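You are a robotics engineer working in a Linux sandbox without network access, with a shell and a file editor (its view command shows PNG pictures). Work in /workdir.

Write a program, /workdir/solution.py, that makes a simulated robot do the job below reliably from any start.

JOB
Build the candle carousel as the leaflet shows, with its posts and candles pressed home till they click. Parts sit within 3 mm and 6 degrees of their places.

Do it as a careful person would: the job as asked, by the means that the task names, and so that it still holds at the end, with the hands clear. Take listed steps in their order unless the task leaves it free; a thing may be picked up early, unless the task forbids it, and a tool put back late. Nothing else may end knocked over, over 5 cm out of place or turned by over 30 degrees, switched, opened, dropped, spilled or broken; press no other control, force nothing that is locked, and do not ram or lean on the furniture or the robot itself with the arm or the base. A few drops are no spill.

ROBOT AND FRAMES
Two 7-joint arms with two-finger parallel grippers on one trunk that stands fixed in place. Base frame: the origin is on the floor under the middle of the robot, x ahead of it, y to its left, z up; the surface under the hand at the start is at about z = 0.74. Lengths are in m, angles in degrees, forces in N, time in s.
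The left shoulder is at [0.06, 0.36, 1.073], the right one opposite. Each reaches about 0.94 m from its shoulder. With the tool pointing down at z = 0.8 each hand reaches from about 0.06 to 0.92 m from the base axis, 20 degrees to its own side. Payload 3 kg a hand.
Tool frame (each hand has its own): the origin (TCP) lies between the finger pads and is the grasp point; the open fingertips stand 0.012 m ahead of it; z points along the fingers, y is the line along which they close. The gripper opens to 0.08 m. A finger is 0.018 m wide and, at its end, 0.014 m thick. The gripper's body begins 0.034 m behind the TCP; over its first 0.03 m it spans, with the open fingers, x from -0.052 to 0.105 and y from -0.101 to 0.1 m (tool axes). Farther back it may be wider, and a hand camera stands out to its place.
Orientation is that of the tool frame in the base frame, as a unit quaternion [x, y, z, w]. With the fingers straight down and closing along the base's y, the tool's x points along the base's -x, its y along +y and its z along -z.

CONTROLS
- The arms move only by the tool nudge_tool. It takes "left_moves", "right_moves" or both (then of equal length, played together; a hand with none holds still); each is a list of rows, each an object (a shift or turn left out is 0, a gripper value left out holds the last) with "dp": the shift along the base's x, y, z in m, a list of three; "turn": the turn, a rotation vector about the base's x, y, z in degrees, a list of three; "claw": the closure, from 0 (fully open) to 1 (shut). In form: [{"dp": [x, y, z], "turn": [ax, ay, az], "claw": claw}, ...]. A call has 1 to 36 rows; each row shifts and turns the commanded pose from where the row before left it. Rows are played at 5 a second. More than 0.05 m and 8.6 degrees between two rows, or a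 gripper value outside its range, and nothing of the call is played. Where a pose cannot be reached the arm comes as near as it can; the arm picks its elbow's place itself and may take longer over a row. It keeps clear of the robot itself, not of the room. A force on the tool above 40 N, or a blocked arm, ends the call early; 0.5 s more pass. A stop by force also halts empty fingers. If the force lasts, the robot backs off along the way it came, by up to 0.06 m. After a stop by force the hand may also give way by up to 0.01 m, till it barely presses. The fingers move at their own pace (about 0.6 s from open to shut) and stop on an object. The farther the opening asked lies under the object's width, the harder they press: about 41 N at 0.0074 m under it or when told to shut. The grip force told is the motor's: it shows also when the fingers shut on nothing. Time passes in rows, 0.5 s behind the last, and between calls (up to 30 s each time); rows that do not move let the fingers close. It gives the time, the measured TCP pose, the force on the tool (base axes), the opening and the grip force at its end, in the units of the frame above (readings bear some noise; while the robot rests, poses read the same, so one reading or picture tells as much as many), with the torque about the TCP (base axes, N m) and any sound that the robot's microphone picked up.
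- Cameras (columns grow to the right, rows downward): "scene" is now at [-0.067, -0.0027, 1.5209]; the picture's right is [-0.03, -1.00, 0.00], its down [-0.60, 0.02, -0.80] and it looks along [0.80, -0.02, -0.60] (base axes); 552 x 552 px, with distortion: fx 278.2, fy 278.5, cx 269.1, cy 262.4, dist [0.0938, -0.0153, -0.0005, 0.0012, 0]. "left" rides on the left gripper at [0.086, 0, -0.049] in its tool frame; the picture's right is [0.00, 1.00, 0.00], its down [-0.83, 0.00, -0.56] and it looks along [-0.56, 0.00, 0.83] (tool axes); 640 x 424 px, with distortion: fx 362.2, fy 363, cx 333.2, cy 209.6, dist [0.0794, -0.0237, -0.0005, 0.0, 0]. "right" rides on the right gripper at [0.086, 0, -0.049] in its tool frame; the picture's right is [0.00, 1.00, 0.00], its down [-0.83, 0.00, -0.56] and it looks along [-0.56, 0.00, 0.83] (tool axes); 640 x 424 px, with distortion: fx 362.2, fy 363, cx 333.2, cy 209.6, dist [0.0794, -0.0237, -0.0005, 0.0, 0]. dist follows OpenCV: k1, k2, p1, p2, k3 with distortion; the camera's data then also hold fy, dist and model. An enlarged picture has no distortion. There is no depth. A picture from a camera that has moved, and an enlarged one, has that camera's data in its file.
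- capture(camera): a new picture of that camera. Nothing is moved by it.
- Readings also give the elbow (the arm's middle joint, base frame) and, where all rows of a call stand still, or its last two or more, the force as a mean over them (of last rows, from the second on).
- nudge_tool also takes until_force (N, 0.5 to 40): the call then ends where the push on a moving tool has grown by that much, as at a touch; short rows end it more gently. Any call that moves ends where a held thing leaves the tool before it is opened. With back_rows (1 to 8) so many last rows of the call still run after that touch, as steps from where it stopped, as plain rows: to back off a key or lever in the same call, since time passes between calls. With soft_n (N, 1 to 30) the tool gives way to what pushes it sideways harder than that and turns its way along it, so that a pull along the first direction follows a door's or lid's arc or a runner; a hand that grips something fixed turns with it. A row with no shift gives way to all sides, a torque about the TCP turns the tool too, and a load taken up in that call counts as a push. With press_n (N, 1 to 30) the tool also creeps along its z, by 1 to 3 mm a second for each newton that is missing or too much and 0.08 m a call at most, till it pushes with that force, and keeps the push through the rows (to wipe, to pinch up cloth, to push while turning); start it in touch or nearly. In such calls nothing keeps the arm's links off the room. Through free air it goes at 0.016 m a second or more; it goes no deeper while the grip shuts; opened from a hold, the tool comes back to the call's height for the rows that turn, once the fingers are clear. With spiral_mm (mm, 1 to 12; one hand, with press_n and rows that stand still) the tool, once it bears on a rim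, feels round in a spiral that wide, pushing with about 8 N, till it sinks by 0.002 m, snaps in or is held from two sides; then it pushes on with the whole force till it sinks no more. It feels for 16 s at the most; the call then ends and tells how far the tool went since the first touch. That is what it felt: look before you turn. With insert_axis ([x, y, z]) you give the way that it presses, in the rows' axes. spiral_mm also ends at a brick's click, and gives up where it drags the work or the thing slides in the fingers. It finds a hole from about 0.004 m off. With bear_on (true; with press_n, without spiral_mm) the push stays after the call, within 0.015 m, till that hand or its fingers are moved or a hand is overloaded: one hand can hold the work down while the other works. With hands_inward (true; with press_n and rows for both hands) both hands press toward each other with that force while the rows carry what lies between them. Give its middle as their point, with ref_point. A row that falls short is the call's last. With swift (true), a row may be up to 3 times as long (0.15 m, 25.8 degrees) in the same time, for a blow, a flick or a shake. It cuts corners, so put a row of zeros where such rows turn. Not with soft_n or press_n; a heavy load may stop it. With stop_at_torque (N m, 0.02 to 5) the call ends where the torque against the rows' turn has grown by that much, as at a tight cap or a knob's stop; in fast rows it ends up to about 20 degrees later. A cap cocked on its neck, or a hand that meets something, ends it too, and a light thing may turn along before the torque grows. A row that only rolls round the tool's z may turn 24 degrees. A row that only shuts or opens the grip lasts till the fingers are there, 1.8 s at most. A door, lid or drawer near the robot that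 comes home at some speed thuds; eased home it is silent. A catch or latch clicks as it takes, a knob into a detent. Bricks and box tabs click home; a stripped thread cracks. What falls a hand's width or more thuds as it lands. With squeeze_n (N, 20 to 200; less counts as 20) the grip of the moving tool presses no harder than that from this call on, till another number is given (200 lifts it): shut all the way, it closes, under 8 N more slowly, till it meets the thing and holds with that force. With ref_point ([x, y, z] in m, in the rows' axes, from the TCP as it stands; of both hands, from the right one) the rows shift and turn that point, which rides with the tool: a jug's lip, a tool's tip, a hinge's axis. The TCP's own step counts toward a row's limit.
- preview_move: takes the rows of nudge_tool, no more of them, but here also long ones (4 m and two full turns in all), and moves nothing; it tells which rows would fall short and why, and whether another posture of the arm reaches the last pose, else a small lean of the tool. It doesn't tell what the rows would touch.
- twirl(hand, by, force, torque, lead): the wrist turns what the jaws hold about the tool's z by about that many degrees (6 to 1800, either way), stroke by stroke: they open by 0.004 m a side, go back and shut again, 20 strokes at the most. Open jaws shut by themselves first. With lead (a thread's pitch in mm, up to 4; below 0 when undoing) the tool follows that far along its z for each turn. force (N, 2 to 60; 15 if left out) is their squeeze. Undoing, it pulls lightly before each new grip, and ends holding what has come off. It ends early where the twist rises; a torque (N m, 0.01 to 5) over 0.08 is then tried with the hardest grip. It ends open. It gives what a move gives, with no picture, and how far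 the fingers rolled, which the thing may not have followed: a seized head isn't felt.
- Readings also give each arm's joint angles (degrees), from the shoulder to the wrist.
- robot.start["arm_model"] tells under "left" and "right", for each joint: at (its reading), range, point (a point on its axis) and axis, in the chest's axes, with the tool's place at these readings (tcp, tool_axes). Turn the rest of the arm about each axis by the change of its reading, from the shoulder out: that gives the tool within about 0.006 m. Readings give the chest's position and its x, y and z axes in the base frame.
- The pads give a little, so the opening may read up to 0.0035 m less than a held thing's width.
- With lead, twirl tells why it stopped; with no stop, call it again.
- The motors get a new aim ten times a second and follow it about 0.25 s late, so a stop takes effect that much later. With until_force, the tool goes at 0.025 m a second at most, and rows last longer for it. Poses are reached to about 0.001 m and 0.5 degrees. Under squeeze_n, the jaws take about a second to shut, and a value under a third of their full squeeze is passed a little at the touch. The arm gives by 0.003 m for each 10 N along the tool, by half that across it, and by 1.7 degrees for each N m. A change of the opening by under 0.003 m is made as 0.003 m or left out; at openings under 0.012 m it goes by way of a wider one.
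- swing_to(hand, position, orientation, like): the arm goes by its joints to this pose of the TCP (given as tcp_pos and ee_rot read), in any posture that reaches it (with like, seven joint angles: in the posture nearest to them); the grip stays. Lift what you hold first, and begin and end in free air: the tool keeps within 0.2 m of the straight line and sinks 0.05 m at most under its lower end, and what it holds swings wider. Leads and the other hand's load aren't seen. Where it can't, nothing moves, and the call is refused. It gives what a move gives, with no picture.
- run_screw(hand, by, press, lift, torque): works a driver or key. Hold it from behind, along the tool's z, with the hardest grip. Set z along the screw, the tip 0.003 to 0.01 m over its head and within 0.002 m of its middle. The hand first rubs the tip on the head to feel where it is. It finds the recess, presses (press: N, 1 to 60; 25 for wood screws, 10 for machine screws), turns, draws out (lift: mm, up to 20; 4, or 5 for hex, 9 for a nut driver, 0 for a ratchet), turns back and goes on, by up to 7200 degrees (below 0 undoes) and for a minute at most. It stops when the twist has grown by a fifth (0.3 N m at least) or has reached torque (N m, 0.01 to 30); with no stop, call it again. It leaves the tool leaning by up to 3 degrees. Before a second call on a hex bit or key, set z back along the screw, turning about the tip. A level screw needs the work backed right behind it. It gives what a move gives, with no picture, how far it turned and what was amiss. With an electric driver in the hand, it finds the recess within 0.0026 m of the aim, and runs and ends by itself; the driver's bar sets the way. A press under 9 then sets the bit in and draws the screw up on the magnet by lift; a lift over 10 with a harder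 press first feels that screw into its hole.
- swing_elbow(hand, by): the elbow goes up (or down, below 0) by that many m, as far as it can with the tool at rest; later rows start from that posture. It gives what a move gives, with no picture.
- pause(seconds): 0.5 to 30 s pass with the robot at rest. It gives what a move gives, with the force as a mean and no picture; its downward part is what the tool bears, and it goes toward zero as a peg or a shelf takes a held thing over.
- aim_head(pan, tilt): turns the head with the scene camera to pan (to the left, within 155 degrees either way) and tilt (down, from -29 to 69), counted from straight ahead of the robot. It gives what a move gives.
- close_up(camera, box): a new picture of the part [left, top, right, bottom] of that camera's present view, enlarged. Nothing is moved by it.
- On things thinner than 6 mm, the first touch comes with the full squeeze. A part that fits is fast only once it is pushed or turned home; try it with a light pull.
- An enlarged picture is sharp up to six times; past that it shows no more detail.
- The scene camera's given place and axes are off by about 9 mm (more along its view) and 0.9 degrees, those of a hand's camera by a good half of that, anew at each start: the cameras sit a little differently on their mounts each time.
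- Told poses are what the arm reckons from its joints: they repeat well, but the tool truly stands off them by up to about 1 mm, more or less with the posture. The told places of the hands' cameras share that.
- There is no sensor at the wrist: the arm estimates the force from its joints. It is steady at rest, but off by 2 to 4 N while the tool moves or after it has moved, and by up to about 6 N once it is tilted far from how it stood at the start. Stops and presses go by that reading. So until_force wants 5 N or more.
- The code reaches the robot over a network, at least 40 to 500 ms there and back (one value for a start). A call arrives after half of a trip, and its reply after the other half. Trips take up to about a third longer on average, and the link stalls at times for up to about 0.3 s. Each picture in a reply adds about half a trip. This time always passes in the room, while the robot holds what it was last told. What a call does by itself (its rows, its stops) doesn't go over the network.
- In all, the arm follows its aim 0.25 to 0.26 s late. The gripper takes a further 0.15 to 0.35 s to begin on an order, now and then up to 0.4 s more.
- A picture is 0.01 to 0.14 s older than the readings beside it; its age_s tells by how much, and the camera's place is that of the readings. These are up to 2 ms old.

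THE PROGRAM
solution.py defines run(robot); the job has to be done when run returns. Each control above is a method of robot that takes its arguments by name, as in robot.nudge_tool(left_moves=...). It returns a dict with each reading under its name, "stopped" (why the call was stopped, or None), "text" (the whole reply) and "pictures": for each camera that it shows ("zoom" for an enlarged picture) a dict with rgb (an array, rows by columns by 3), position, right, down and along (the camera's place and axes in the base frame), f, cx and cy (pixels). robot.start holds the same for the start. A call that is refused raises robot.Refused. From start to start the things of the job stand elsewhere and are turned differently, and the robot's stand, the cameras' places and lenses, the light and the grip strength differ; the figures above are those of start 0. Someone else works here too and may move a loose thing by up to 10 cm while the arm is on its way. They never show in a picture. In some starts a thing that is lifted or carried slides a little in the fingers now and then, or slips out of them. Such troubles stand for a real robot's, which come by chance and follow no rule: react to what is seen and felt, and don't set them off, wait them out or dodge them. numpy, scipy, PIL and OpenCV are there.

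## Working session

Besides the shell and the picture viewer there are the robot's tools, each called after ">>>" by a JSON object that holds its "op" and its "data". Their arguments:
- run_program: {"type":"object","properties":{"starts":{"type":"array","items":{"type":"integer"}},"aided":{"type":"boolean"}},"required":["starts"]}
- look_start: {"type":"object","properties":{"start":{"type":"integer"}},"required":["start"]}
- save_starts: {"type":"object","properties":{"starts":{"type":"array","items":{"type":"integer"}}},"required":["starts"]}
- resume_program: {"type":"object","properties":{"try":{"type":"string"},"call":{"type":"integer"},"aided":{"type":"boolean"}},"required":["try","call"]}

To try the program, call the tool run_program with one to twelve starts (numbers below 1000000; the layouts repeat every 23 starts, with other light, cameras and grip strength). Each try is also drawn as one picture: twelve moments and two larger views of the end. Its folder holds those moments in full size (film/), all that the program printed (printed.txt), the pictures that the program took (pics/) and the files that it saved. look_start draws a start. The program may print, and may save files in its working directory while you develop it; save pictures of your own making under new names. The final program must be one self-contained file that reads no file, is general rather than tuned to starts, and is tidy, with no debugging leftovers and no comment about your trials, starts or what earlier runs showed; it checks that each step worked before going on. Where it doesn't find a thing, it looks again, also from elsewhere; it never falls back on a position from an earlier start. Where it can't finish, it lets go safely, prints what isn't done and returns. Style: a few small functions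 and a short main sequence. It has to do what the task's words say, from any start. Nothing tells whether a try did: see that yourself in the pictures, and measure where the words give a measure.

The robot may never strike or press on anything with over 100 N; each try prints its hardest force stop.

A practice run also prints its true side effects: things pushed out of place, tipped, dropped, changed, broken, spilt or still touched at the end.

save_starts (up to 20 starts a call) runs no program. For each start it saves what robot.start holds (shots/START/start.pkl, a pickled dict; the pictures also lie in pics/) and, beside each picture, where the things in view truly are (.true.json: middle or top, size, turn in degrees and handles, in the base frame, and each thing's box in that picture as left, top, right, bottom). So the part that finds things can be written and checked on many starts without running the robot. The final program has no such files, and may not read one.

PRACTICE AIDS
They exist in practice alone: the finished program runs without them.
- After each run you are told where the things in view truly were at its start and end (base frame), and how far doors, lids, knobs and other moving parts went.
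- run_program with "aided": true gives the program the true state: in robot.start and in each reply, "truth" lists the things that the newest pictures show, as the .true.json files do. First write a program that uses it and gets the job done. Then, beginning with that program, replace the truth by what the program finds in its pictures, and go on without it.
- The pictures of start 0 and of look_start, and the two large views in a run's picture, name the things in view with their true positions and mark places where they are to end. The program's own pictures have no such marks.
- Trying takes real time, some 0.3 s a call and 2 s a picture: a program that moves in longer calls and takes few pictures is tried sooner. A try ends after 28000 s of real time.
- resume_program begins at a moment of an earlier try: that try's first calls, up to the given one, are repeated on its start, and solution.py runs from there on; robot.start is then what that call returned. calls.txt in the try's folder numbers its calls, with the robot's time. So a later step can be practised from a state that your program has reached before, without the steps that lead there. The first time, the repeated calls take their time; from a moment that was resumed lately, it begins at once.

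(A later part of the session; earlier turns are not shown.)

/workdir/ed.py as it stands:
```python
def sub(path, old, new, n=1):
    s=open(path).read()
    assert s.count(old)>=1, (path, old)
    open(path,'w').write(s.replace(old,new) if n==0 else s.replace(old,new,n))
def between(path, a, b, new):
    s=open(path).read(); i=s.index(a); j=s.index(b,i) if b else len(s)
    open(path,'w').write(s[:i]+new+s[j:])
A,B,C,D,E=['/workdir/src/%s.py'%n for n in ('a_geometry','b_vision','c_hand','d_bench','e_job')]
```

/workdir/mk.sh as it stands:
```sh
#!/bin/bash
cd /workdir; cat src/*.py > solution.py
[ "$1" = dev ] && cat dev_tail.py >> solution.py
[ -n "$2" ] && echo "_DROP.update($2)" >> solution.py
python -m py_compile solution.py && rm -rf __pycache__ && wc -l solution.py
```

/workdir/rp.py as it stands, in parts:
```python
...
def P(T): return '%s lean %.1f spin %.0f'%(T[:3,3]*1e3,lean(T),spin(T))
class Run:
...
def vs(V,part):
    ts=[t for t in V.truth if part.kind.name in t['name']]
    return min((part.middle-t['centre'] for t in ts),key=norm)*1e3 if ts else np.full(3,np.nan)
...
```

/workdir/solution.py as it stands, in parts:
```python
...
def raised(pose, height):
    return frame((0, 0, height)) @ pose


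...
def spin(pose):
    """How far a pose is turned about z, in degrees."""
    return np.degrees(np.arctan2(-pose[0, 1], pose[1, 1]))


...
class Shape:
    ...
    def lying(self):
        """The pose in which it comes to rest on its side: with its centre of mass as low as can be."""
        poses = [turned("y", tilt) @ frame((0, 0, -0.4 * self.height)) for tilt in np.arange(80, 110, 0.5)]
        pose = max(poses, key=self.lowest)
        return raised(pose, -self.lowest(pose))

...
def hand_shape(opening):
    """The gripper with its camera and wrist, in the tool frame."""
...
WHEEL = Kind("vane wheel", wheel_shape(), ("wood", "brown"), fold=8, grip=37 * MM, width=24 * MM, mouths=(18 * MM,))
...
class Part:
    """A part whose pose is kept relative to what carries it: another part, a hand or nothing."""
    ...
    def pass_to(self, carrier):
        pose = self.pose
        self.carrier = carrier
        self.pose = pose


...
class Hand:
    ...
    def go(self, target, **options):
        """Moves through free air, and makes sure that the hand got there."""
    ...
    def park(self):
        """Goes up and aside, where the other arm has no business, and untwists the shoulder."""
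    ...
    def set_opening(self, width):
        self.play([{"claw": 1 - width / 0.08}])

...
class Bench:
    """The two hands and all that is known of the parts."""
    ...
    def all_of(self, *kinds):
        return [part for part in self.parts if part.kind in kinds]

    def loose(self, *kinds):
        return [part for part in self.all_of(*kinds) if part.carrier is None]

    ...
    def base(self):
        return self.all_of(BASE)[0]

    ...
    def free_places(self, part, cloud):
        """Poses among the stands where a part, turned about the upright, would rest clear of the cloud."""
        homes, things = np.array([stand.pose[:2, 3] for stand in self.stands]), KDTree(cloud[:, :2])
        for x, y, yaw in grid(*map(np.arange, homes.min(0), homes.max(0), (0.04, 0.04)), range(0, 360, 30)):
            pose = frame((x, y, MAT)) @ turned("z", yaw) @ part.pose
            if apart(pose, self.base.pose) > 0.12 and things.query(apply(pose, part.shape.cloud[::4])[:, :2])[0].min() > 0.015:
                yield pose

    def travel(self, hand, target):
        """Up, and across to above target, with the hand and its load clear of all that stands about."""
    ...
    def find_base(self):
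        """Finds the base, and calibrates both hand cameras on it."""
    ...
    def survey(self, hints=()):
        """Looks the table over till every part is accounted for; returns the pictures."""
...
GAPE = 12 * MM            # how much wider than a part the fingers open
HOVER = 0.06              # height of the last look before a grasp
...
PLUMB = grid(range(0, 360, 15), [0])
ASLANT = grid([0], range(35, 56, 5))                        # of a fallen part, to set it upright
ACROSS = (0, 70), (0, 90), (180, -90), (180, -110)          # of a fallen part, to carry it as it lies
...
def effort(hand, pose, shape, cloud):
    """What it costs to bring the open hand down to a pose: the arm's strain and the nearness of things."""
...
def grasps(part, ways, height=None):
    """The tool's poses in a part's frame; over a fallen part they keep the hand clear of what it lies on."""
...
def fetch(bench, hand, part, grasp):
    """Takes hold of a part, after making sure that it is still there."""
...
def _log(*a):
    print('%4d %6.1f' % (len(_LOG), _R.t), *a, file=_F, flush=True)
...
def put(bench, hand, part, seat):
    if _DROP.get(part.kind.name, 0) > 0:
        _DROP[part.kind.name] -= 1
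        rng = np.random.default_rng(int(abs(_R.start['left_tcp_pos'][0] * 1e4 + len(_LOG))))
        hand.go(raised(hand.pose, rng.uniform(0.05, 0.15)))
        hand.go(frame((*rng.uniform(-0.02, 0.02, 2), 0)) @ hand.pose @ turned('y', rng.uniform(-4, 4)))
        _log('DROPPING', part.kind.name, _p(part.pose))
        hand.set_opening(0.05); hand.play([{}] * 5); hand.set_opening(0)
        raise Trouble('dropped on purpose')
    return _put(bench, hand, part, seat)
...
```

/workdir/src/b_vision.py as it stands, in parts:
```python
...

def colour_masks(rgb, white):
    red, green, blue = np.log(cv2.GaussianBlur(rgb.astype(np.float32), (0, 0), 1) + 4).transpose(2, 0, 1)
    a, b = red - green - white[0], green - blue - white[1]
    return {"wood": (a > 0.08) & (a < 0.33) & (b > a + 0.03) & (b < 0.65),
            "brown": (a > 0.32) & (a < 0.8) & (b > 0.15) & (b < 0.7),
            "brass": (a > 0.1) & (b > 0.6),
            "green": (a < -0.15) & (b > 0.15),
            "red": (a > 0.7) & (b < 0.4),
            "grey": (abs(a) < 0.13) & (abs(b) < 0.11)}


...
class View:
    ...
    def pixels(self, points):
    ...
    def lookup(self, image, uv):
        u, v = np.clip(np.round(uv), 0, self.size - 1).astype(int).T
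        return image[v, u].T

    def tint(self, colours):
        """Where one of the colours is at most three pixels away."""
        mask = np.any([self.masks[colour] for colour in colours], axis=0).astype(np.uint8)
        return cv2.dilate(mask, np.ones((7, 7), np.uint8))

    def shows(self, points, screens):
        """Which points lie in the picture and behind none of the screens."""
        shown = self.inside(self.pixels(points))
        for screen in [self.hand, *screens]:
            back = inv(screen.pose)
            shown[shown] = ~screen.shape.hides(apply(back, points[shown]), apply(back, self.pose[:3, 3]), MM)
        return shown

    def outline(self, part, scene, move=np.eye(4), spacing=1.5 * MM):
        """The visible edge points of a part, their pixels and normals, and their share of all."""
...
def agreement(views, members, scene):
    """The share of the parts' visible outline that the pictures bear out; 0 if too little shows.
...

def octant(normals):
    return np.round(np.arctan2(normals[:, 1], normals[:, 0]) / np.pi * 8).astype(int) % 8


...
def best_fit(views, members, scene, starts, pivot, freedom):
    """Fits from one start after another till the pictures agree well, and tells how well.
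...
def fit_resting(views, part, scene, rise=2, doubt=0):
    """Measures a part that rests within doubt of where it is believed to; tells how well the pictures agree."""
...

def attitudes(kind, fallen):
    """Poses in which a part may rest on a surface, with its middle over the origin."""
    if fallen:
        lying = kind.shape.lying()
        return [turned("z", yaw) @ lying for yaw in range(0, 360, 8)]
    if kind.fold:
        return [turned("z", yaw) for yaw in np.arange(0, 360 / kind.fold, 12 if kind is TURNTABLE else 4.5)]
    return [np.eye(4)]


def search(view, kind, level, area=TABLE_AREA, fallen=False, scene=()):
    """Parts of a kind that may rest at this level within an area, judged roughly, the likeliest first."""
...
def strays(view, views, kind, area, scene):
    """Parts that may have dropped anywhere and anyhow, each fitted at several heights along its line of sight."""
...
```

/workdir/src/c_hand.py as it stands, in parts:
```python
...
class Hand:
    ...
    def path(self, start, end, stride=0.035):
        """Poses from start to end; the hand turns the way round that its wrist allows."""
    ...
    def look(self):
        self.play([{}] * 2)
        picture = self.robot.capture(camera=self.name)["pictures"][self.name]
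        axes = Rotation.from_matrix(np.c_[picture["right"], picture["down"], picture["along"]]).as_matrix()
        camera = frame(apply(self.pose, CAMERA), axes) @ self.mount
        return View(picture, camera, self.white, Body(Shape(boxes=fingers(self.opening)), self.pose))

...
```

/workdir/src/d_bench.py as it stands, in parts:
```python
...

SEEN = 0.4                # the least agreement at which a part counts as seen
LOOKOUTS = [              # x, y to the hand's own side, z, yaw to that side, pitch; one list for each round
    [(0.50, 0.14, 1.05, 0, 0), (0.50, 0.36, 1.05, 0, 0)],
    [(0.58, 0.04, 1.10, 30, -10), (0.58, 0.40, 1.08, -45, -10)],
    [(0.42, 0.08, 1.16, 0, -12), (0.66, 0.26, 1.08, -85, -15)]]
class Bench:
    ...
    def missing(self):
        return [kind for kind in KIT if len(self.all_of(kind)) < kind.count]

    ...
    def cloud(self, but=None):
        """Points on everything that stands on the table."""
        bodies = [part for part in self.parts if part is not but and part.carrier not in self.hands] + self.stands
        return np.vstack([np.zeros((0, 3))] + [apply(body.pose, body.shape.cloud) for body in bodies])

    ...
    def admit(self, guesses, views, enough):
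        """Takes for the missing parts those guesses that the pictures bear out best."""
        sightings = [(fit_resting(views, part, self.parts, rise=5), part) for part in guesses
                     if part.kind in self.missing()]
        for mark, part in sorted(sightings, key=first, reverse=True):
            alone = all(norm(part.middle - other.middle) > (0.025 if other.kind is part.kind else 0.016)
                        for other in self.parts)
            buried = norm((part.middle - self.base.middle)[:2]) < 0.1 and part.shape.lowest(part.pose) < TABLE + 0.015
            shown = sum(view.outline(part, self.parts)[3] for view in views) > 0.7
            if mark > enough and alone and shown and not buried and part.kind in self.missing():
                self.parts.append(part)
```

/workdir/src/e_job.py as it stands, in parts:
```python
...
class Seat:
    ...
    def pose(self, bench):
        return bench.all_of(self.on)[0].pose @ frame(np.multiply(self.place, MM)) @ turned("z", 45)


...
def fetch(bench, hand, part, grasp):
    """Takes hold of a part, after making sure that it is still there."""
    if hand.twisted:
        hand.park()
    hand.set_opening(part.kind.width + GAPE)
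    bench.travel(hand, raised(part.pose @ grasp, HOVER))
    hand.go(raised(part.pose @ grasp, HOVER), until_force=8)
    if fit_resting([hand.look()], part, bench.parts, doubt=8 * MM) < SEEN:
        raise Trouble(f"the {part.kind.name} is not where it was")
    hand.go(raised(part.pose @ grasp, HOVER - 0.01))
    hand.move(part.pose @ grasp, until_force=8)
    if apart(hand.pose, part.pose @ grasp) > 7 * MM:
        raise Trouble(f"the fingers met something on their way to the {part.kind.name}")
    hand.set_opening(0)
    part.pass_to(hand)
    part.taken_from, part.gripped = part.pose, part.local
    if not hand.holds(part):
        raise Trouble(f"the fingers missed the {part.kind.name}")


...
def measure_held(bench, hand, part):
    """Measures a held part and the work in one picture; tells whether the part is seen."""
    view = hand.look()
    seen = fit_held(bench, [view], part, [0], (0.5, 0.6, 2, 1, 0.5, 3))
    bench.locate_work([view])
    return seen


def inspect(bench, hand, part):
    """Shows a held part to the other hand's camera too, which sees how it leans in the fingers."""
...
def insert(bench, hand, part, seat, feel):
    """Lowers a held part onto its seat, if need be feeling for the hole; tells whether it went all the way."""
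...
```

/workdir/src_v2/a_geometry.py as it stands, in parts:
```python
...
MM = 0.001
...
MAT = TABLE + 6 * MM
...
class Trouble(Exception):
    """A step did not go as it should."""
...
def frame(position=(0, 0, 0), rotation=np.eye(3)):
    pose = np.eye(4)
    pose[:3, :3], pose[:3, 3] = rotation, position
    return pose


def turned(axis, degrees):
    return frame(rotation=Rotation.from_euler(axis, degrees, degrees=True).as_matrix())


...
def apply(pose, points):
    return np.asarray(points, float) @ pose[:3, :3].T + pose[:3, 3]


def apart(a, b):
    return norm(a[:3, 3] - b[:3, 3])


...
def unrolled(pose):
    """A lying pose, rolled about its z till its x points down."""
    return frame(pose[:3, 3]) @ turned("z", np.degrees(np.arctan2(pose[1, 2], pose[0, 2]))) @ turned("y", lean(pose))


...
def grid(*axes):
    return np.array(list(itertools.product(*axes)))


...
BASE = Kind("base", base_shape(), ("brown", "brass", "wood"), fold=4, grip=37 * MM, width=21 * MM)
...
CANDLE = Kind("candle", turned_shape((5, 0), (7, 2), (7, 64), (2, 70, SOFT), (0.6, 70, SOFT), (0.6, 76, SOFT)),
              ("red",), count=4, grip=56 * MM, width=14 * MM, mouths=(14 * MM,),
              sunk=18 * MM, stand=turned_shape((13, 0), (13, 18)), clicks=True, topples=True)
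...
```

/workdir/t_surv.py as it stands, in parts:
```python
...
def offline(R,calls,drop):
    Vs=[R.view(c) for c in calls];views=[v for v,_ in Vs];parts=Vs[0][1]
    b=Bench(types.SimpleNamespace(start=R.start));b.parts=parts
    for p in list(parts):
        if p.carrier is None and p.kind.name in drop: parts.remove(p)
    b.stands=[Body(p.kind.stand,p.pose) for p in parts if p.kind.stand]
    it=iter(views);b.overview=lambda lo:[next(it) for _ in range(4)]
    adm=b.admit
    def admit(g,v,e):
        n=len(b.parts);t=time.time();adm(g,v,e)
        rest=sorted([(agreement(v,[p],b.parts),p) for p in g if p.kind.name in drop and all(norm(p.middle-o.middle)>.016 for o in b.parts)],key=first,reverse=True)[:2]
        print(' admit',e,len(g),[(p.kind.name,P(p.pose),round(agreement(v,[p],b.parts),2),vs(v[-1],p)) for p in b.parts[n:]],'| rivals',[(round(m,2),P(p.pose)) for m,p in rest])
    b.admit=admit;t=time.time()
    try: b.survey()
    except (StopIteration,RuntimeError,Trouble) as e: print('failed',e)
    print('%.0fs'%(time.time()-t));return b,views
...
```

View /tmp/m.png

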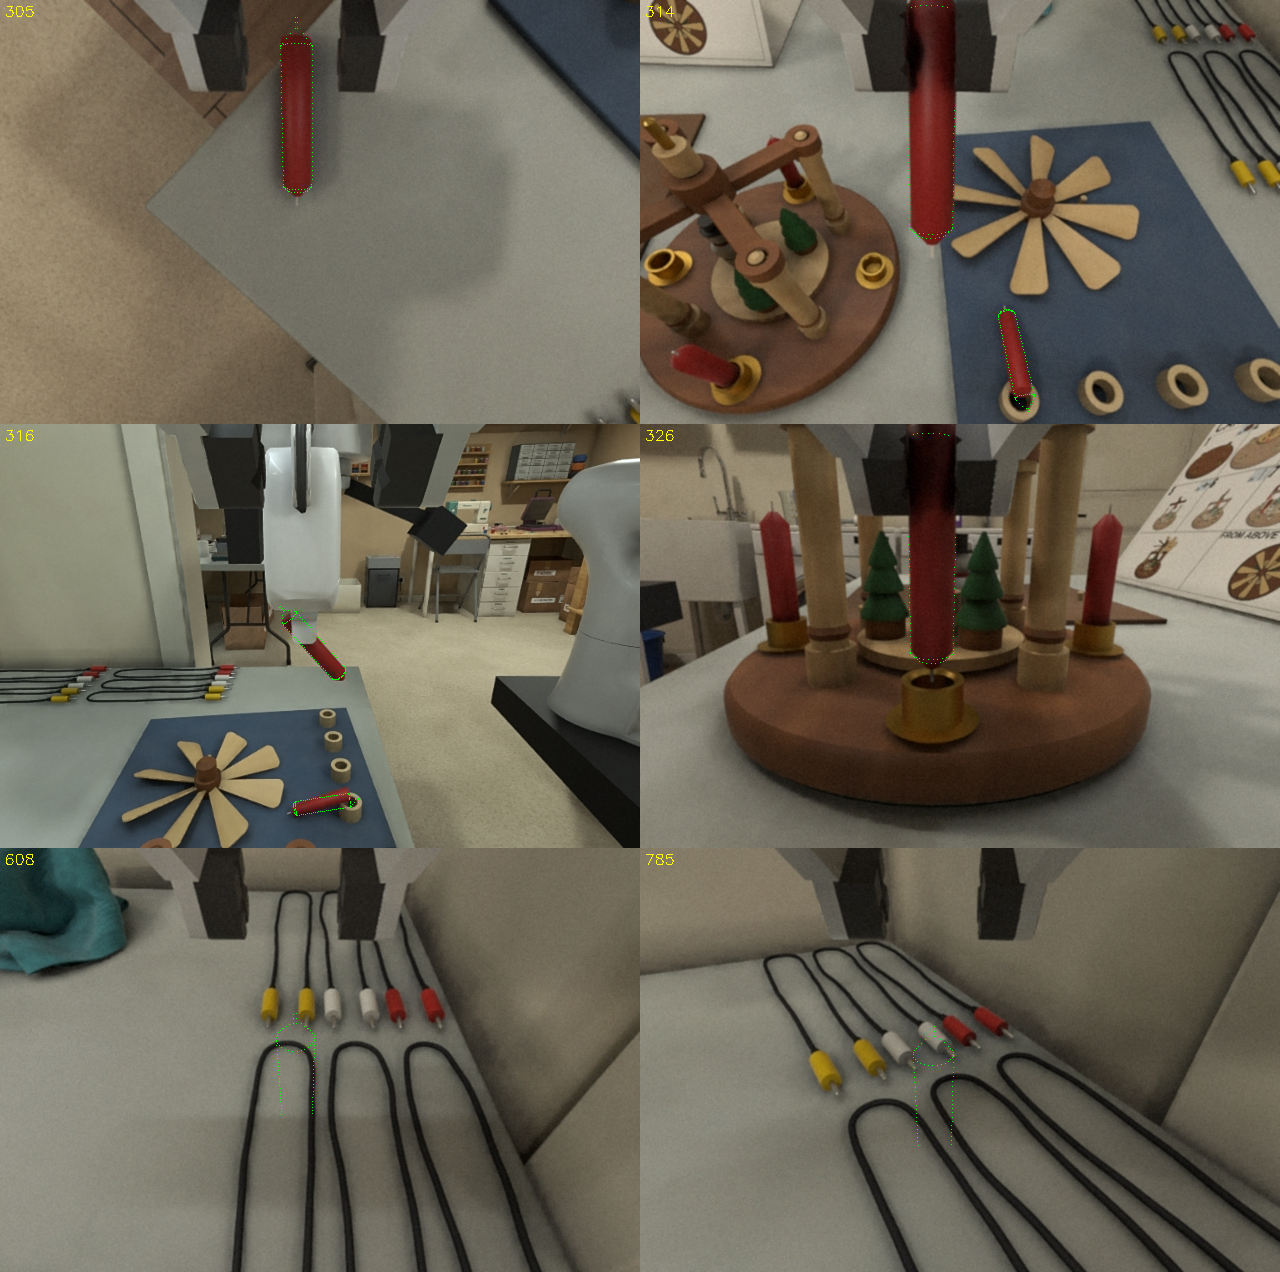

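```bash
cd /workdir; cat > t_flip.py <<'E'
from rp import *
def flipped(part):
    return unrolled(part.pose@frame((0,0,part.shape.height))@turned('y',180))
for name in sys.argv[1:]:
    R=Run(name)
    for c in R.views:
        V,parts=R.view(c)
        for p in parts:
            if p.carrier is None and p.fallen and apart(V.hand.pose,frame(p.middle))<0.13:
                p0=p.pose;m1=fit_resting([V],p,parts,doubt=8*MM);a=p.pose;v1=vs(V,p);out=[]
                for sh in (-8,-4,0,4,8):
                    p.pose=a;p.pose=flipped(p)@frame((0,0,sh*MM));m2=fit_resting([V],p,parts);out.append('%.2f'%m2)
                print(name,c,p.kind.name,'%.2f'%m1,v1,'flipped',out,vs(V,p));p.pose=p0
E
python t_flip.py 020_start5 018_start6 018_start5 016_start3
cat > t_fill.py <<'E'
from rp import *
import re
def fill(views,part,scene):
    hits=[]
    for view in views:
        pts=apply(part.pose,part.shape.cloud[part.shape.cloud[:,2]>=(0 if part.fallen else part.kind.sunk)])
        pts=pts[view.shows(pts,[o for o in scene if o is not part])]
        hits.extend(view.lookup(view.tint(part.kind.colours),view.pixels(pts)))
    return np.mean(hits) if hits else 0
for name in sys.argv[1:]:
    R=Run(name);cs=list(R.views)
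    for l in open(R.dir+'/log.txt'):
        if m:=re.match(r' *(\d+) +[\d.]+ survey (\d+) views',l):
            c,n=int(m[1]),int(m[2]);calls=[k for k in cs if k<=c][-n:];nxt=[k for k in cs if k>c]
            if not nxt: continue
            views=[R.view(k)[0] for k in calls];parts=R.view(nxt[0])[1]
            res=sorted((round(fill(views,p,parts),2),round(agreement(views,[p],parts),2),p.kind.name,int(norm(vs(views[-1],p))<15 or min(np.nan_to_num(norm(vs(v,p)),nan=99) for v in views)<15),round(sum(v.outline(p,parts)[3] for v in views),1)) for p in parts if p.carrier is None and p.kind is not BASE)
            print(name,c,[tuple(map(lambda x:x if isinstance(x,str) else float(x),r)) for r in res[:2]+[r for r in res[2:] if not r[3]]])
E
python t_fill.py 020_start5 018_start6 018_start5 019_start7 014_start1 014_start2 014_start4
```

```text
020_start5 6 spindle 0.89 [-1.5  0.   0.5] flipped ['0.18', '0.53', '0.69', '0.36', '0.38'] [-7.8  1.4  0.7]
020_start5 42 spindle 0.89 [-1.5 -0.2 -0.2] flipped ['0.19', '0.21', '0.27', '0.25', '0.23'] [-7.8  1.3  0. ]
020_start5 243 candle 0.00 [-8.3 -3.8 -4. ] flipped ['0.00', '0.00', '0.00', '0.00', '0.00'] [-0.4 -3.5 -4.8]
020_start5 305 candle 0.58 [-4.7  4.5  0.5] flipped ['0.53', '0.34', '0.28', '0.31', '0.69'] [ 1.7 -1.9  0.8]
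020_start5 489 candle 0.60 [-5.3  3.8  2.2] flipped ['0.27', '0.27', '0.27', '0.27', '0.69'] [ 1.4 -2.8  1.6]
018_start6 261 fir 0.60 [0.3 0.  0.2] flipped ['0.24', '0.18', '0.19', '0.27', '0.19'] [-4.5  7.7  1. ]
018_start6 299 fir 0.81 [ 0.7 -0.4 -0.3] flipped ['0.22', '0.21', '0.14', '0.36', '0.20'] [7.1 3.5 1.1]
016_start3 32 fir 0.71 [ 0.3  0.9 -0.3] flipped ['0.25', '0.12', '0.18', '0.37', '0.17'] [7.1 3.6 0.6]
020_start5 33 [(0.96, 0.82, 'vane wheel', 1.0, 2.3), (0.98, 0.69, 'candle', 1.0, 2.0)]
020_start5 171 [(0.95, 0.73, 'candle', 1.0, 1.0), (0.96, 0.79, 'vane wheel', 1.0, 7.9)]
020_start5 234 [(0.78, 0.5, 'candle', 1.0, 4.1), (0.96, 0.78, 'vane wheel', 1.0, 4.9)]
020_start5 484 [(0.81, 0.5, 'candle', 1.0, 7.1), (0.96, 0.78, 'vane wheel', 1.0, 7.9)]
020_start5 603 [(0.43, 0.57, 'candle', 0.0, 1.0), (0.76, 0.56, 'candle', 1.0, 2.0)]
020_start5 780 [(0.47, 0.57, 'candle', 0.0, 1.0), (0.75, 0.59, 'candle', 1.0, 2.0)]
020_start5 809 [(0.45, 0.6, 'candle', 0.0, 1.0), (0.74, 0.56, 'candle', 1.0, 2.0)]
020_start5 838 [(0.46, 0.66, 'candle', 0.0, 1.0), (0.73, 0.56, 'candle', 1.0, 2.0)]
018_start6 81 [(0.96, 0.78, 'vane wheel', 1.0, 2.5), (0.97, 0.68, 'candle', 1.0, 2.0)]
018_start6 110 [(0.95, 0.78, 'vane wheel', 1.0, 2.4), (0.97, 0.58, 'fir', 1.0, 2.9)]
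018_start6 165 [(0.95, 0.57, 'fir', 1.0, 2.3), (0.96, 0.81, 'vane wheel', 1.0, 2.4)]
018_start6 227 [(0.79, 0.67, 'fir', 1.0, 2.0), (0.95, 0.63, 'fir', 1.0, 2.4)]
018_start6 290 [(0.95, 0.82, 'vane wheel', 1.0, 2.4), (0.95, 0.85, 'fir', 1.0, 2.0)]
018_start5 81 [(0.96, 0.81, 'vane wheel', 1.0, 2.3), (0.98, 0.71, 'candle', 1.0, 2.0)]
018_start5 135 [(0.96, 0.81, 'vane wheel', 1.0, 2.3), (0.98, 0.7, 'candle', 1.0, 2.0)]
018_start5 200 [(0.96, 0.79, 'vane wheel', 1.0, 2.3), (0.97, 0.66, 'candle', 1.0, 2.0)]
018_start5 284 [(0.96, 0.84, 'vane wheel', 1.0, 2.3), (0.97, 0.66, 'candle', 1.0, 2.0), (1.0, 0.7, 'snowman', 0.0, 0.5)]
018_start5 310 [(0.96, 0.85, 'vane wheel', 1.0, 2.3), (0.98, 0.69, 'candle', 1.0, 2.0)]
018_start5 334 [(0.96, 0.85, 'vane wheel', 1.0, 2.3), (0.97, 0.68, 'candle', 1.0, 2.0)]
018_start5 358 [(0.96, 0.84, 'vane wheel', 1.0, 2.3), (0.97, 0.67, 'candle', 1.0, 2.0)]
018_start5 382 [(0.96, 0.83, 'vane wheel', 1.0, 2.3), (0.97, 0.68, 'candle', 1.0, 2.0)]
018_start5 406 [(0.96, 0.81, 'vane wheel', 1.0, 2.3), (0.98, 0.73, 'candle', 1.0, 2.0)]
018_start5 430 [(0.96, 0.83, 'vane wheel', 1.0, 2.3), (0.98, 0.68, 'candle', 1.0, 2.0)]
018_start5 454 [(0.96, 0.82, 'vane wheel', 1.0, 2.3), (0.98, 0.7, 'candle', 1.0, 2.0)]
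019_start7 81 [(0.95, 0.92, 'vane wheel', 1.0, 2.0), (0.98, 0.7, 'candle', 1.0, 2.0)]
019_start7 244 [(0.95, 0.93, 'vane wheel', 1.0, 2.0), (0.99, 0.68, 'candle', 1.0, 2.0)]
019_start7 284 [(0.96, 0.95, 'vane wheel', 1.0, 2.0), (0.99, 0.71, 'candle', 1.0, 2.0)]
019_start7 459 [(0.95, 0.95, 'vane wheel', 1.0, 2.0), (0.99, 0.7, 'candle', 1.0, 2.0)]
019_start7 520 [(0.95, 0.68, 'spindle', 1.0, 2.0), (0.95, 0.94, 'vane wheel', 1.0, 2.0)]
019_start7 592 [(0.95, 0.94, 'vane wheel', 1.0, 2.0), (0.99, 0.68, 'candle', 1.0, 2.0)]
019_start7 632 [(0.95, 0.95, 'vane wheel', 1.0, 2.0), (0.98, 0.69, 'candle', 1.0, 2.0)]
019_start7 784 [(0.95, 0.95, 'vane wheel', 1.0, 2.0)]
014_start1 69 [(0.96, 0.79, 'vane wheel', 1.0, 2.8), (0.96, 0.87, 'fir', 1.0, 1.2)]
014_start1 432 [(0.95, 0.83, 'vane wheel', 1.0, 2.3), (1.0, 0.7, 'candle', 1.0, 2.0)]
014_start1 552 [(0.96, 0.83, 'vane wheel', 1.0, 2.4)]
014_start2 68 [(0.96, 0.91, 'vane wheel', 1.0, 2.5), (0.97, 0.65, 'candle', 1.0, 2.0)]
014_start2 93 [(0.96, 0.91, 'vane wheel', 1.0, 2.5), (0.98, 0.65, 'candle', 1.0, 2.0)]
014_start4 71 [(0.96, 0.96, 'vane wheel', 1.0, 2.0), (0.98, 0.68, 'candle', 1.0, 2.0)]
014_start4 484 [(0.33, 0.5, 'candle', 0.0, 1.0), (0.96, 0.95, 'vane wheel', 1.0, 2.0)]
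014_start4 532 [(0.35, 0.48, 'candle', 0.0, 1.0), (0.96, 0.96, 'vane wheel', 1.0, 2.0)]
014_start4 552 [(0.35, 0.46, 'candle', 0.0, 1.0), (0.96, 0.96, 'vane wheel', 1.0, 2.0)]
014_start4 572 [(0.36, 0.47, 'candle', 0.0, 1.0), (0.96, 0.96, 'vane wheel', 1.0, 2.0)]
014_start4 592 [(0.36, 0.53, 'candle', 0.0, 1.0), (0.96, 0.95, 'vane wheel', 1.0, 2.0)]
014_start4 612 [(0.36, 0.48, 'candle', 0.0, 1.0), (0.96, 0.96, 'vane wheel', 1.0, 2.0)]
```

```bash
cd /workdir; python - <<'E'
from ed import *
sub(B,'''def octant(normals):''','''def plausible(views, part, scene):
    """Whether the pictures show enough of a part, and most of that has its colours."""
    points = apply(part.pose, part.shape.cloud[part.shape.cloud[:, 2] >= part.kind.sunk])
    tinted = np.concatenate([view.lookup(view.tint(part.kind.colours), view.pixels(points[view.shows(points, scene)]))
                             for view in views])
    return len(tinted) > 0.7 * len(points) and tinted.mean() > 0.62


def octant(normals):''')
sub(B,'''def attitudes(kind, fallen):''','''def lies_reversed(view, part, scene):
    """Tries a fallen part end for end, and leaves it so if the picture agrees better."""
    pose, mark = part.pose, agreement([view], [part], scene)
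    part.pose = unrolled(pose @ frame((0, 0, part.shape.height)) @ turned("y", 180))
    if fit_resting([view], part, scene, doubt=8 * MM) > max(mark, SEEN):
        return True
    part.pose = pose
    return False


def attitudes(kind, fallen):''')
sub(D,'''            shown = sum(view.outline(part, self.parts)[3] for view in views) > 0.7
            if mark > enough and alone and shown and not buried and part.kind in self.missing():''','''            wanted = mark > enough and part.kind in self.missing()
            if wanted and alone and not buried and plausible(views, part, self.parts):''')
sub(D,'SEEN = 0.4                # the least agreement at which a part counts as seen\n','')
sub(B,'''def colour_masks(rgb, white):''','''SEEN = 0.4                # the least agreement at which a part counts as seen


def colour_masks(rgb, white):''')
sub(E,'''    if fit_resting([hand.look()], part, bench.parts, doubt=8 * MM) < SEEN:
        raise Trouble(f"the {part.kind.name} is not where it was")
''','''    view = hand.look()
    mark = fit_resting([view], part, bench.parts, doubt=8 * MM)
    if part.fallen and lies_reversed(view, part, bench.parts):
        raise Trouble(f"the {part.kind.name} lies the other way round")
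    if mark < SEEN:
        raise Trouble(f"the {part.kind.name} is not where it was")
''')
E
cat > t_pl.py <<'E'
from rp import *
R=Run('020_start5')
for c in (305,489):
    V,parts=R.view(c);p=min([p for p in parts if p.carrier is None and p.fallen],key=lambda p:apart(p.pose,V.pose));t=time.time()
    m=fit_resting([V],p,parts,doubt=8*MM);r=lies_reversed(V,p,parts);print(c,m,r,agreement([V],[p],parts),vs(V,p),time.time()-t,lies_reversed(V,p,parts))
E
python t_pl.py; sed -i 's/b.stands=\[Body(p.kind.stand,p.pose) for p in parts if p.kind.stand\]/b.stands=[Body(KN[n].stand,T) for n,T in R.views[calls[0]].get("stands",[])] or [Body(p.kind.stand,p.pose) for p in parts if p.kind.stand];sp=np.array([q.pose[:2,3] for q in b.stands]);b.area=np.c_[sp.min(0)-.12,sp.max(0)+.12]/' t_surv.py; python t_surv.py 020_start5 183 candle | cut -c1-700
```

```text
305 0.5836225575539175 True 0.68950616942316 [ 1.8 -1.9  0.8] 1.6686468124389648 False
489 0.6008441210852882 True 0.688083935917314 [ 1.5 -2.8  1.9] 1.6578295230865479 False
[194, 198, 206, 210, 218, 222, 230, 234, 243, 250, 253, 256]Traceback (most recent call last):
  File "/workdir/t_surv.py", line 22, in <module>
    b,views=offline(R,calls,sys.argv[3:])
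            ~~~~~~~^^^^^^^^^^^^^^^^^^^^^^
  File "/workdir/t_surv.py", line 6, in offline
    b=Bench(types.SimpleNamespace(start=R.start));b.parts=parts
  File "<string>", line 737, in __init__
  File "<string>", line 596, in __init__
KeyError: 'left'
```

```bash
cd /workdir; sed -i 's/b=Bench(types.SimpleNamespace(start=R.start))/b=Bench(types.SimpleNamespace(start=pickle.load(open("shots\/0\/start.pkl","rb"))))/' t_surv.py t_det.py; cat > /tmp/t.py <<'E'
import os,sys; os.chdir('/workdir'); sys.path.insert(0,'/workdir')
from rp import *
R=Run('020_start5')
calls=[194,198,206,210];Vs=[R.view(c) for c in calls];views=[v for v,_ in Vs];parts=[p for p in Vs[0][1] if not(p.kind is CANDLE and norm(p.pose[:2,3]-(.5,-.137))<.02)]
print([t for t in views[2].truth if 'candle' in t['name'] and t.get('tilt',0)>45])
area=np.array([[.45,.62],[-.2,-.08]])
for v in views:
    for p in strays(v,views,CANDLE,area,parts):
        m0=agreement(views,[p],parts);a=P(p.pose);m=fit_resting(views,p,parts,rise=5)
        print(v.call,a,'%.2f'%m0,'->',P(p.pose),'%.2f'%m,vs(views[2],p),plausible(views,p,parts))
E
python /tmp/t.py
```

```text
[{'name': 'slim candle', 'centre': [0.535, -0.135, 0.763], 'size': [0.014, 0.014, 0.07], 'yaw': -86.0, 'tilt': 111, 'foot_top_z': [0.743, 0.783]}, {'name': 'slim candle', 'centre': [0.46, -0.458, 0.747], 'size': [0.014, 0.014, 0.07], 'yaw': 46.0, 'tilt': 90, 'foot_top_z': [0.738, 0.756]}]
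206 [ 492.8 -181.7  780.6] lean 1.5 spin -0 0.43 -> [ 493.4 -182.1  781.8] lean 0.0 spin -0 0.44 [-12.6  15.   38.8] True
206 [ 499.4 -131.4  741.5] lean 1.5 spin -0 0.17 -> [ 498.5 -131.3  738.6] lean 0.0 spin -0 0.29 [-36.5   3.7  13.6] False
206 [ 533.6 -133.3  743.2] lean 3.9 spin 0 0.24 -> [ 533.8 -131.4  744.3] lean 0.0 spin 0 0.12 [-1.2  3.7 19.3] False
206 [ 565.5 -135.2  752.6] lean 86.1 spin -175 0.50 -> [ 565.1 -134.9  753.6] lean 85.5 spin -174 0.54 [-7.6 -3.5 -6.4] True
206 [ 501.3 -140.3  754.5] lean 94.7 spin 3 0.41 -> [ 500.8 -140.1  755.6] lean 94.9 spin 3 0.40 [  3.6  -3.  -10.7] True
206 [ 567.6 -151.6  752.4] lean 93.4 spin 169 0.20 -> [ 568.3 -151.   751.5] lean 93.0 spin 170 0.19 [ -4.   -9.1 -13.5] False
210 [ 500.9 -202.9  763.2] lean 1.5 spin 0 0.38 -> [ 500.3 -202.9  762.9] lean 0.0 spin 0 0.34 [-5.7 -5.9 19.9] False
210 [ 495.8 -151.5  742.5] lean 2.0 spin -0 0.27 -> [ 496.1 -152.3  742.6] lean 0.0 spin -0 0.22 [-9.9 44.7 -0.4] False
210 [ 535.6 -158.7  743.5] lean 1.1 spin -0 0.32 -> [ 536.  -158.8  742. ] lean 0.0 spin -0 0.28 [  1.  -23.8  17. ] False
210 [ 565.7 -136.2  752.6] lean 87.7 spin 169 0.45 -> [ 565.  -136.4  753.7] lean 88.0 spin 170 0.48 [-7.4  5.2 -8. ] False
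210 [ 499.8 -130.9  766.3] lean 100.5 spin -5 0.40 -> [ 499.  -131.7  767.6] lean 101.4 spin -4 0.45 [ 1.1  0.7 -3. ] True
210 [ 572.6 -144.4  759.9] lean 93.9 spin 163 0.19 -> [ 572.1 -142.9  762.8] lean 95.8 spin 166 0.22 [ 0.5  1.5 -4. ] True
```

```bash
cd /workdir; python - <<'E'
from ed import *
between(B,'def strays(','\n\n# ---' if False else '', '''def strays(view, views, kind, area, scene):
    """Parts that may have dropped anywhere and anyhow, each fitted at several heights along its line of sight."""
    for fallen in {False, kind.topples}:
        for part in search(view, kind, MAT + 8 * MM, area, fallen, scene)[:3]:
            sight, middle = view.pose[:3, 3] - part.middle, frame((0, 0, kind.shape.height / 2))
            starts = [frame(sight / sight[2] * rise * MM) @ part.pose @ middle @ turned("y", prop) @ inv(middle)
                      for prop, rise in grid((0, 20, -20) if fallen else [0], (-9, 0, 9, 18, 27))]
            best_fit(views, [part], scene, starts, lambda: frame(part.middle), (4, 4, 5, 8, 8, 8))
            yield part


''')
E
time python /tmp/t.py
```

```text
[{'name': 'slim candle', 'centre': [0.535, -0.135, 0.763], 'size': [0.014, 0.014, 0.07], 'yaw': -86.0, 'tilt': 111, 'foot_top_z': [0.743, 0.783]}, {'name': 'slim candle', 'centre': [0.46, -0.458, 0.747], 'size': [0.014, 0.014, 0.07], 'yaw': 46.0, 'tilt': 90, 'foot_top_z': [0.738, 0.756]}]
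206 [ 492.8 -181.7  780.6] lean 1.5 spin -0 0.43 -> [ 493.4 -182.1  781.8] lean 0.0 spin -0 0.44 [-12.6  15.   38.8] True
206 [ 499.4 -131.4  741.5] lean 1.5 spin -0 0.17 -> [ 498.5 -131.3  738.6] lean 0.0 spin -0 0.29 [-36.5   3.7  13.6] False
206 [ 533.6 -133.3  743.2] lean 3.9 spin 0 0.24 -> [ 533.8 -131.4  744.3] lean 0.0 spin 0 0.12 [-1.2  3.7 19.3] False
206 [ 563.5 -135.6  753.9] lean 70.8 spin -179 0.79 -> [ 563.6 -135.7  753.7] lean 70.4 spin -179 0.79 [-7.2 -1.3  3.5] True
206 [ 501.8 -136.9  776.3] lean 110.8 spin 1 0.71 -> [ 501.8 -136.9  776.3] lean 110.9 spin 1 0.73 [ 2.3 -1.1 -0.2] True
206 [ 560.3 -145.2  754.2] lean 68.1 spin 170 0.36 -> [ 561.8 -142.   751.4] lean 67.7 spin 174 0.37 [-8.2 -3.3  2.8] True
210 [ 500.9 -202.9  763.2] lean 1.5 spin 0 0.38 -> [ 500.3 -202.9  762.9] lean 0.0 spin 0 0.34 [-5.7 -5.9 19.9] False
210 [ 495.8 -151.5  742.5] lean 2.0 spin -0 0.27 -> [ 496.1 -152.3  742.6] lean 0.0 spin -0 0.22 [-9.9 44.7 -0.4] False
210 [ 535.6 -158.7  743.5] lean 1.1 spin -0 0.32 -> [ 536.  -158.8  742. ] lean 0.0 spin -0 0.28 [  1.  -23.8  17. ] False
210 [ 565.7 -136.2  752.6] lean 87.7 spin 169 0.45 -> [ 565.  -136.4  753.7] lean 88.0 spin 170 0.48 [-7.4  5.2 -8. ] False
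210 [ 501.3 -136.7  776.3] lean 110.1 spin -0 0.71 -> [ 501.6 -136.8  776.2] lean 110.5 spin 1 0.72 [ 2.2 -1.1 -0.1] True
210 [ 571.3 -139.2  738.4] lean 70.1 spin 167 0.32 -> [ 571.1 -138.9  738.3] lean 69.9 spin 168 0.37 [  1.1   3.5 -11.7] True
real	0m16.266s
user	0m16.275s
sys	0m0.128s
```

```bash
cd /workdir; ./mk.sh dev; cat >> solution.py <<'E'


def _run(robot):
    bench = Bench(robot); bench.find_base(); bench.survey()
    rng = np.random.default_rng(int(robot.start['left_tcp_pos'][0] * 1e4))
    hand = bench.hands[1]; by = bench.base.pose[1, 3]; wheel = bench.all_of(WHEEL)[0]
    # lay three candles down
    for part in sorted(bench.loose(CANDLE), key=lambda p: p.pose[1, 3])[:3]:
        shape, cloud = hand_shape(CANDLE.width + GAPE), bench.cloud(but=part)
        grasp = min((g for *_, g in grasps(part, PLUMB)), key=lambda g: effort(hand, part.pose @ g, shape, cloud))
        fetch(bench, hand, part, grasp)
        laid = Part(CANDLE, CANDLE.shape.lying()); cloud = bench.cloud(but=part)
        spots = [p for p in bench.free_places(laid, cloud) if p[1, 3] < by - 0.1]
        rng.shuffle(spots)
        for spot in spots:
            pose = frame((*spot[:2, 3], MAT + 0.006)) @ turned('z', spin(spot)) @ turned('y', 35)
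            poses = [pose @ turned('z', yaw) for yaw in range(0, 360, 15)]
            pose = min(poses, key=lambda q: effort(hand, q @ inv(part.local), shape, cloud))
            if effort(hand, pose @ inv(part.local), shape, cloud) < 8: break
        bench.travel(hand, raised(pose, 0.01) @ inv(part.local)); hand.go(pose @ inv(part.local))
        hand.set_opening(0.05); part.pass_to(None); part.pose = spot
        hand.go(raised(hand.pose, 0.08))
    bench.survey()
    for part in [p for p in bench.loose(CANDLE) if p.fallen]:
        pose = part.pose
        for flip in 0, 1:
            part.pose = unrolled(pose @ frame((0, 0, 0.07)) @ turned('y', 180)) if flip else pose
            shape, cloud = hand_shape(CANDLE.width + GAPE), bench.cloud(but=part)
            for ways, h in (ASLANT, None), (ACROSS, 0.03):
                opts = [(effort(hd, raised(part.pose @ g, HOVER), shape, cloud), hd, g) for hd in bench.hands for *_, g in grasps(part, ways, h)]
                cost, hd, g = min(opts, key=first)
                if cost > 12: continue
                hd.set_opening(CANDLE.width + GAPE)
                if hd.twisted: hd.park()
                bench.travel(hd, raised(part.pose @ g, HOVER)); hd.go(raised(part.pose @ g, HOVER))
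                v = hd.look(); _log('SAMPLE', flip, bench.parts.index(part))
                uv = v.pixels(apply(part.pose, part.shape.cloud)); c = (uv.min(0) + uv.max(0)) / 2; r = (uv.max(0) - uv.min(0)).max() / 2 + 25
                b = np.r_[np.clip(c - r, 0, None), np.minimum(c + r, v.size)]
                robot.close_up(camera=hd.name, box=[int(x) for x in b])
        part.pose = pose
E
```

```text
1329 solution.py
```

>>> {"op": "run_program", "data": {"starts": [9,10,11], "aided": true}}

```text
start 9: the program crashed; ended at 337 s after 175 calls; force stops 0; side effects: none; picture: runs/021_start9/film.png
truly, at the start (base frame, m): carousel base middle [0.703, 0.112, 0.758], turned -94.0 degrees; carousel turntable middle [0.665, 0.308, 0.761], turned -90.0 degrees; wooden snowman middle [0.565, 0.49, 0.773], turned -90.0 degrees; wooden fir middle [0.565, 0.428, 0.773], turned -90.0 degrees; wooden fir middle [0.586, 0.361, 0.773], turned 147.0 degrees; top cross middle [0.713, 0.443, 0.758], turned 17.0 degrees; brass spindle middle [0.578, 0.292, 0.821], turned -90.0 degrees; vane wheel middle [0.751, -0.196, 0.77], turned -157.0 degrees; turned post middle [0.815, 0.48, 0.804], turned -90.0 degrees; turned post middle [0.815, 0.42, 0.804], turned -90.0 degrees; turned post middle [0.815, 0.36, 0.804], turned -90.0 degrees; turned post middle [0.815, 0.3, 0.804], turned -90.0 degrees; slim candle middle [0.565, -0.07, 0.781], turned -90.0 degrees; slim candle middle [0.565, -0.13, 0.781], turned -90.0 degrees; slim candle middle [0.565, -0.19, 0.781], turned -90.0 degrees; slim candle middle [0.565, -0.25, 0.781], turned -90.0 degrees
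truly, at the end (base frame, m): carousel base middle [0.703, 0.112, 0.758], turned -94.0 degrees; carousel turntable middle [0.665, 0.308, 0.761], turned -90.0 degrees; wooden snowman middle [0.565, 0.49, 0.773], turned -90.0 degrees; wooden fir middle [0.565, 0.428, 0.773], turned -90.0 degrees; wooden fir middle [0.586, 0.361, 0.773], turned 147.0 degrees; top cross middle [0.713, 0.443, 0.758], turned 17.0 degrees; brass spindle middle [0.578, 0.292, 0.821], turned -90.0 degrees; vane wheel middle [0.75, -0.196, 0.769], turned -157.0 degrees; turned post middle [0.815, 0.48, 0.804], turned -90.0 degrees; turned post middle [0.815, 0.42, 0.804], turned -90.0 degrees; turned post middle [0.815, 0.36, 0.804], turned -90.0 degrees; turned post middle [0.815, 0.3, 0.804], turned -90.0 degrees; slim candle middle [0.564, -0.07, 0.781], turned -90.0 degrees; slim candle middle [0.654, -0.092, 0.753], turned -118.0 degrees; slim candle middle [0.601, 0.008, 0.747], turned -71.0 degrees; slim candle middle [0.794, -0.01, 0.747], turned 91.0 degrees
Traceback (most recent call last):
  File "solution.py", line 1324, in run
    try: _run(_R)
         ~~~~^^^^
  File "solution.py", line 1364, in _run
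    bench.travel(hd, raised(part.pose @ g, HOVER)); hd.go(raised(part.pose @ g, HOVER))
    ~~~~~~~~~~~~^^^^^^^^^^^^^^^^^^^^^^^^^^^^^^^^^^
  File "solution.py", line 789, in travel
    hand.go(raised(ends[1], height))
    ~~~~~~~^^^^^^^^^^^^^^^^^^^^^^^^^
  File "solution.py", line 643, in go
    raise Trouble(f"the {self.name} hand does not reach its aim")
<run_path>.Trouble: the right hand does not reach its aim

start 10: the program ran to its end; ended at 373 s after 192 calls; force stops 0; side effects: none; picture: runs/021_start10/film.png
truly, at the start (base frame, m): carousel base middle [0.68, 0.059, 0.758], turned -92.0 degrees; carousel turntable middle [0.653, 0.253, 0.761], turned 102.0 degrees; wooden snowman middle [0.553, 0.423, 0.773], turned -55.0 degrees; wooden fir middle [0.538, 0.378, 0.773], turned -89.0 degrees; wooden fir middle [0.562, 0.32, 0.773], turned -63.0 degrees; top cross middle [0.663, 0.402, 0.758], turned -89.0 degrees; brass spindle middle [0.554, 0.242, 0.821], turned -89.0 degrees; vane wheel middle [0.644, -0.227, 0.769], turned -95.0 degrees; turned post middle [0.787, 0.435, 0.804], turned -89.0 degrees; turned post middle [0.788, 0.375, 0.804], turned -89.0 degrees; turned post middle [0.79, 0.315, 0.804], turned -89.0 degrees; turned post middle [0.791, 0.255, 0.804], turned -89.0 degrees; slim candle middle [0.514, -0.118, 0.781], turned -92.0 degrees; slim candle middle [0.513, -0.178, 0.781], turned -92.0 degrees; slim candle middle [0.511, -0.238, 0.781], turned -92.0 degrees; slim candle middle [0.509, -0.298, 0.781], turned -92.0 degrees
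truly, at the end (base frame, m): carousel base middle [0.68, 0.059, 0.758], turned -92.0 degrees; carousel turntable middle [0.653, 0.253, 0.761], turned 102.0 degrees; wooden snowman middle [0.553, 0.423, 0.773], turned -55.0 degrees; wooden fir middle [0.538, 0.378, 0.773], turned -89.0 degrees; wooden fir middle [0.562, 0.32, 0.773], turned -63.0 degrees; top cross middle [0.663, 0.402, 0.758], turned -89.0 degrees; brass spindle middle [0.554, 0.242, 0.821], turned -89.0 degrees; vane wheel middle [0.644, -0.227, 0.769], turned -95.0 degrees; turned post middle [0.787, 0.435, 0.804], turned -89.0 degrees; turned post middle [0.788, 0.375, 0.804], turned -89.0 degrees; turned post middle [0.79, 0.315, 0.804], turned -89.0 degrees; turned post middle [0.791, 0.255, 0.804], turned -89.0 degrees; slim candle middle [0.514, -0.118, 0.781], turned -92.0 degrees; slim candle middle [0.513, -0.178, 0.781], turned -81.0 degrees; slim candle middle [0.561, -0.093, 0.753], turned -5.0 degrees; navy parts board middle [0.637, -0.212, 0.752], turned -92.0 degrees

start 11: the program ran to its end; ended at 361 s after 194 calls; force stops 0; side effects: none; picture: runs/021_start11/film.png
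truly, at the start (base frame, m): carousel base middle [0.723, 0.034, 0.758], turned -89.0 degrees; carousel turntable middle [0.733, 0.211, 0.761], turned 172.0 degrees; wooden snowman middle [0.651, 0.377, 0.773], turned 172.0 degrees; wooden fir middle [0.82, 0.185, 0.773], turned 94.0 degrees; wooden fir middle [0.67, 0.304, 0.773], turned 126.0 degrees; top cross middle [0.767, 0.37, 0.758], turned -93.0 degrees; brass spindle middle [0.628, 0.192, 0.821], turned -90.0 degrees; vane wheel middle [0.752, -0.2, 0.769], turned -1.0 degrees; turned post middle [0.865, 0.38, 0.804], turned -90.0 degrees; turned post middle [0.865, 0.32, 0.804], turned -90.0 degrees; turned post middle [0.865, 0.26, 0.804], turned -90.0 degrees; turned post middle [0.865, 0.2, 0.804], turned -90.0 degrees; slim candle middle [0.603, -0.148, 0.781], turned -89.0 degrees; slim candle middle [0.604, -0.208, 0.781], turned -89.0 degrees; slim candle middle [0.605, -0.268, 0.781], turned -89.0 degrees; slim candle middle [0.606, -0.328, 0.781], turned -89.0 degrees
truly, at the end (base frame, m): carousel base middle [0.723, 0.034, 0.758], turned -89.0 degrees; carousel turntable middle [0.733, 0.211, 0.761], turned 172.0 degrees; wooden snowman middle [0.651, 0.377, 0.773], turned 172.0 degrees; wooden fir middle [0.82, 0.185, 0.773], turned 94.0 degrees; wooden fir middle [0.67, 0.304, 0.773], turned 126.0 degrees; top cross middle [0.767, 0.37, 0.758], turned -93.0 degrees; brass spindle middle [0.628, 0.192, 0.821], turned -90.0 degrees; vane wheel middle [0.752, -0.2, 0.769], turned -1.0 degrees; turned post middle [0.865, 0.38, 0.804], turned -90.0 degrees; turned post middle [0.865, 0.32, 0.804], turned -90.0 degrees; turned post middle [0.865, 0.26, 0.804], turned -90.0 degrees;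 turned post middle [0.865, 0.2, 0.804], turned -90.0 degrees; slim candle middle [0.603, -0.148, 0.781], turned -89.0 degrees; slim candle middle [0.604, -0.208, 0.781], turned -85.0 degrees; slim candle middle [0.799, -0.319, 0.753], turned 30.0 degrees; slim candle middle [0.674, -0.331, 0.753], turned -31.0 degrees
```

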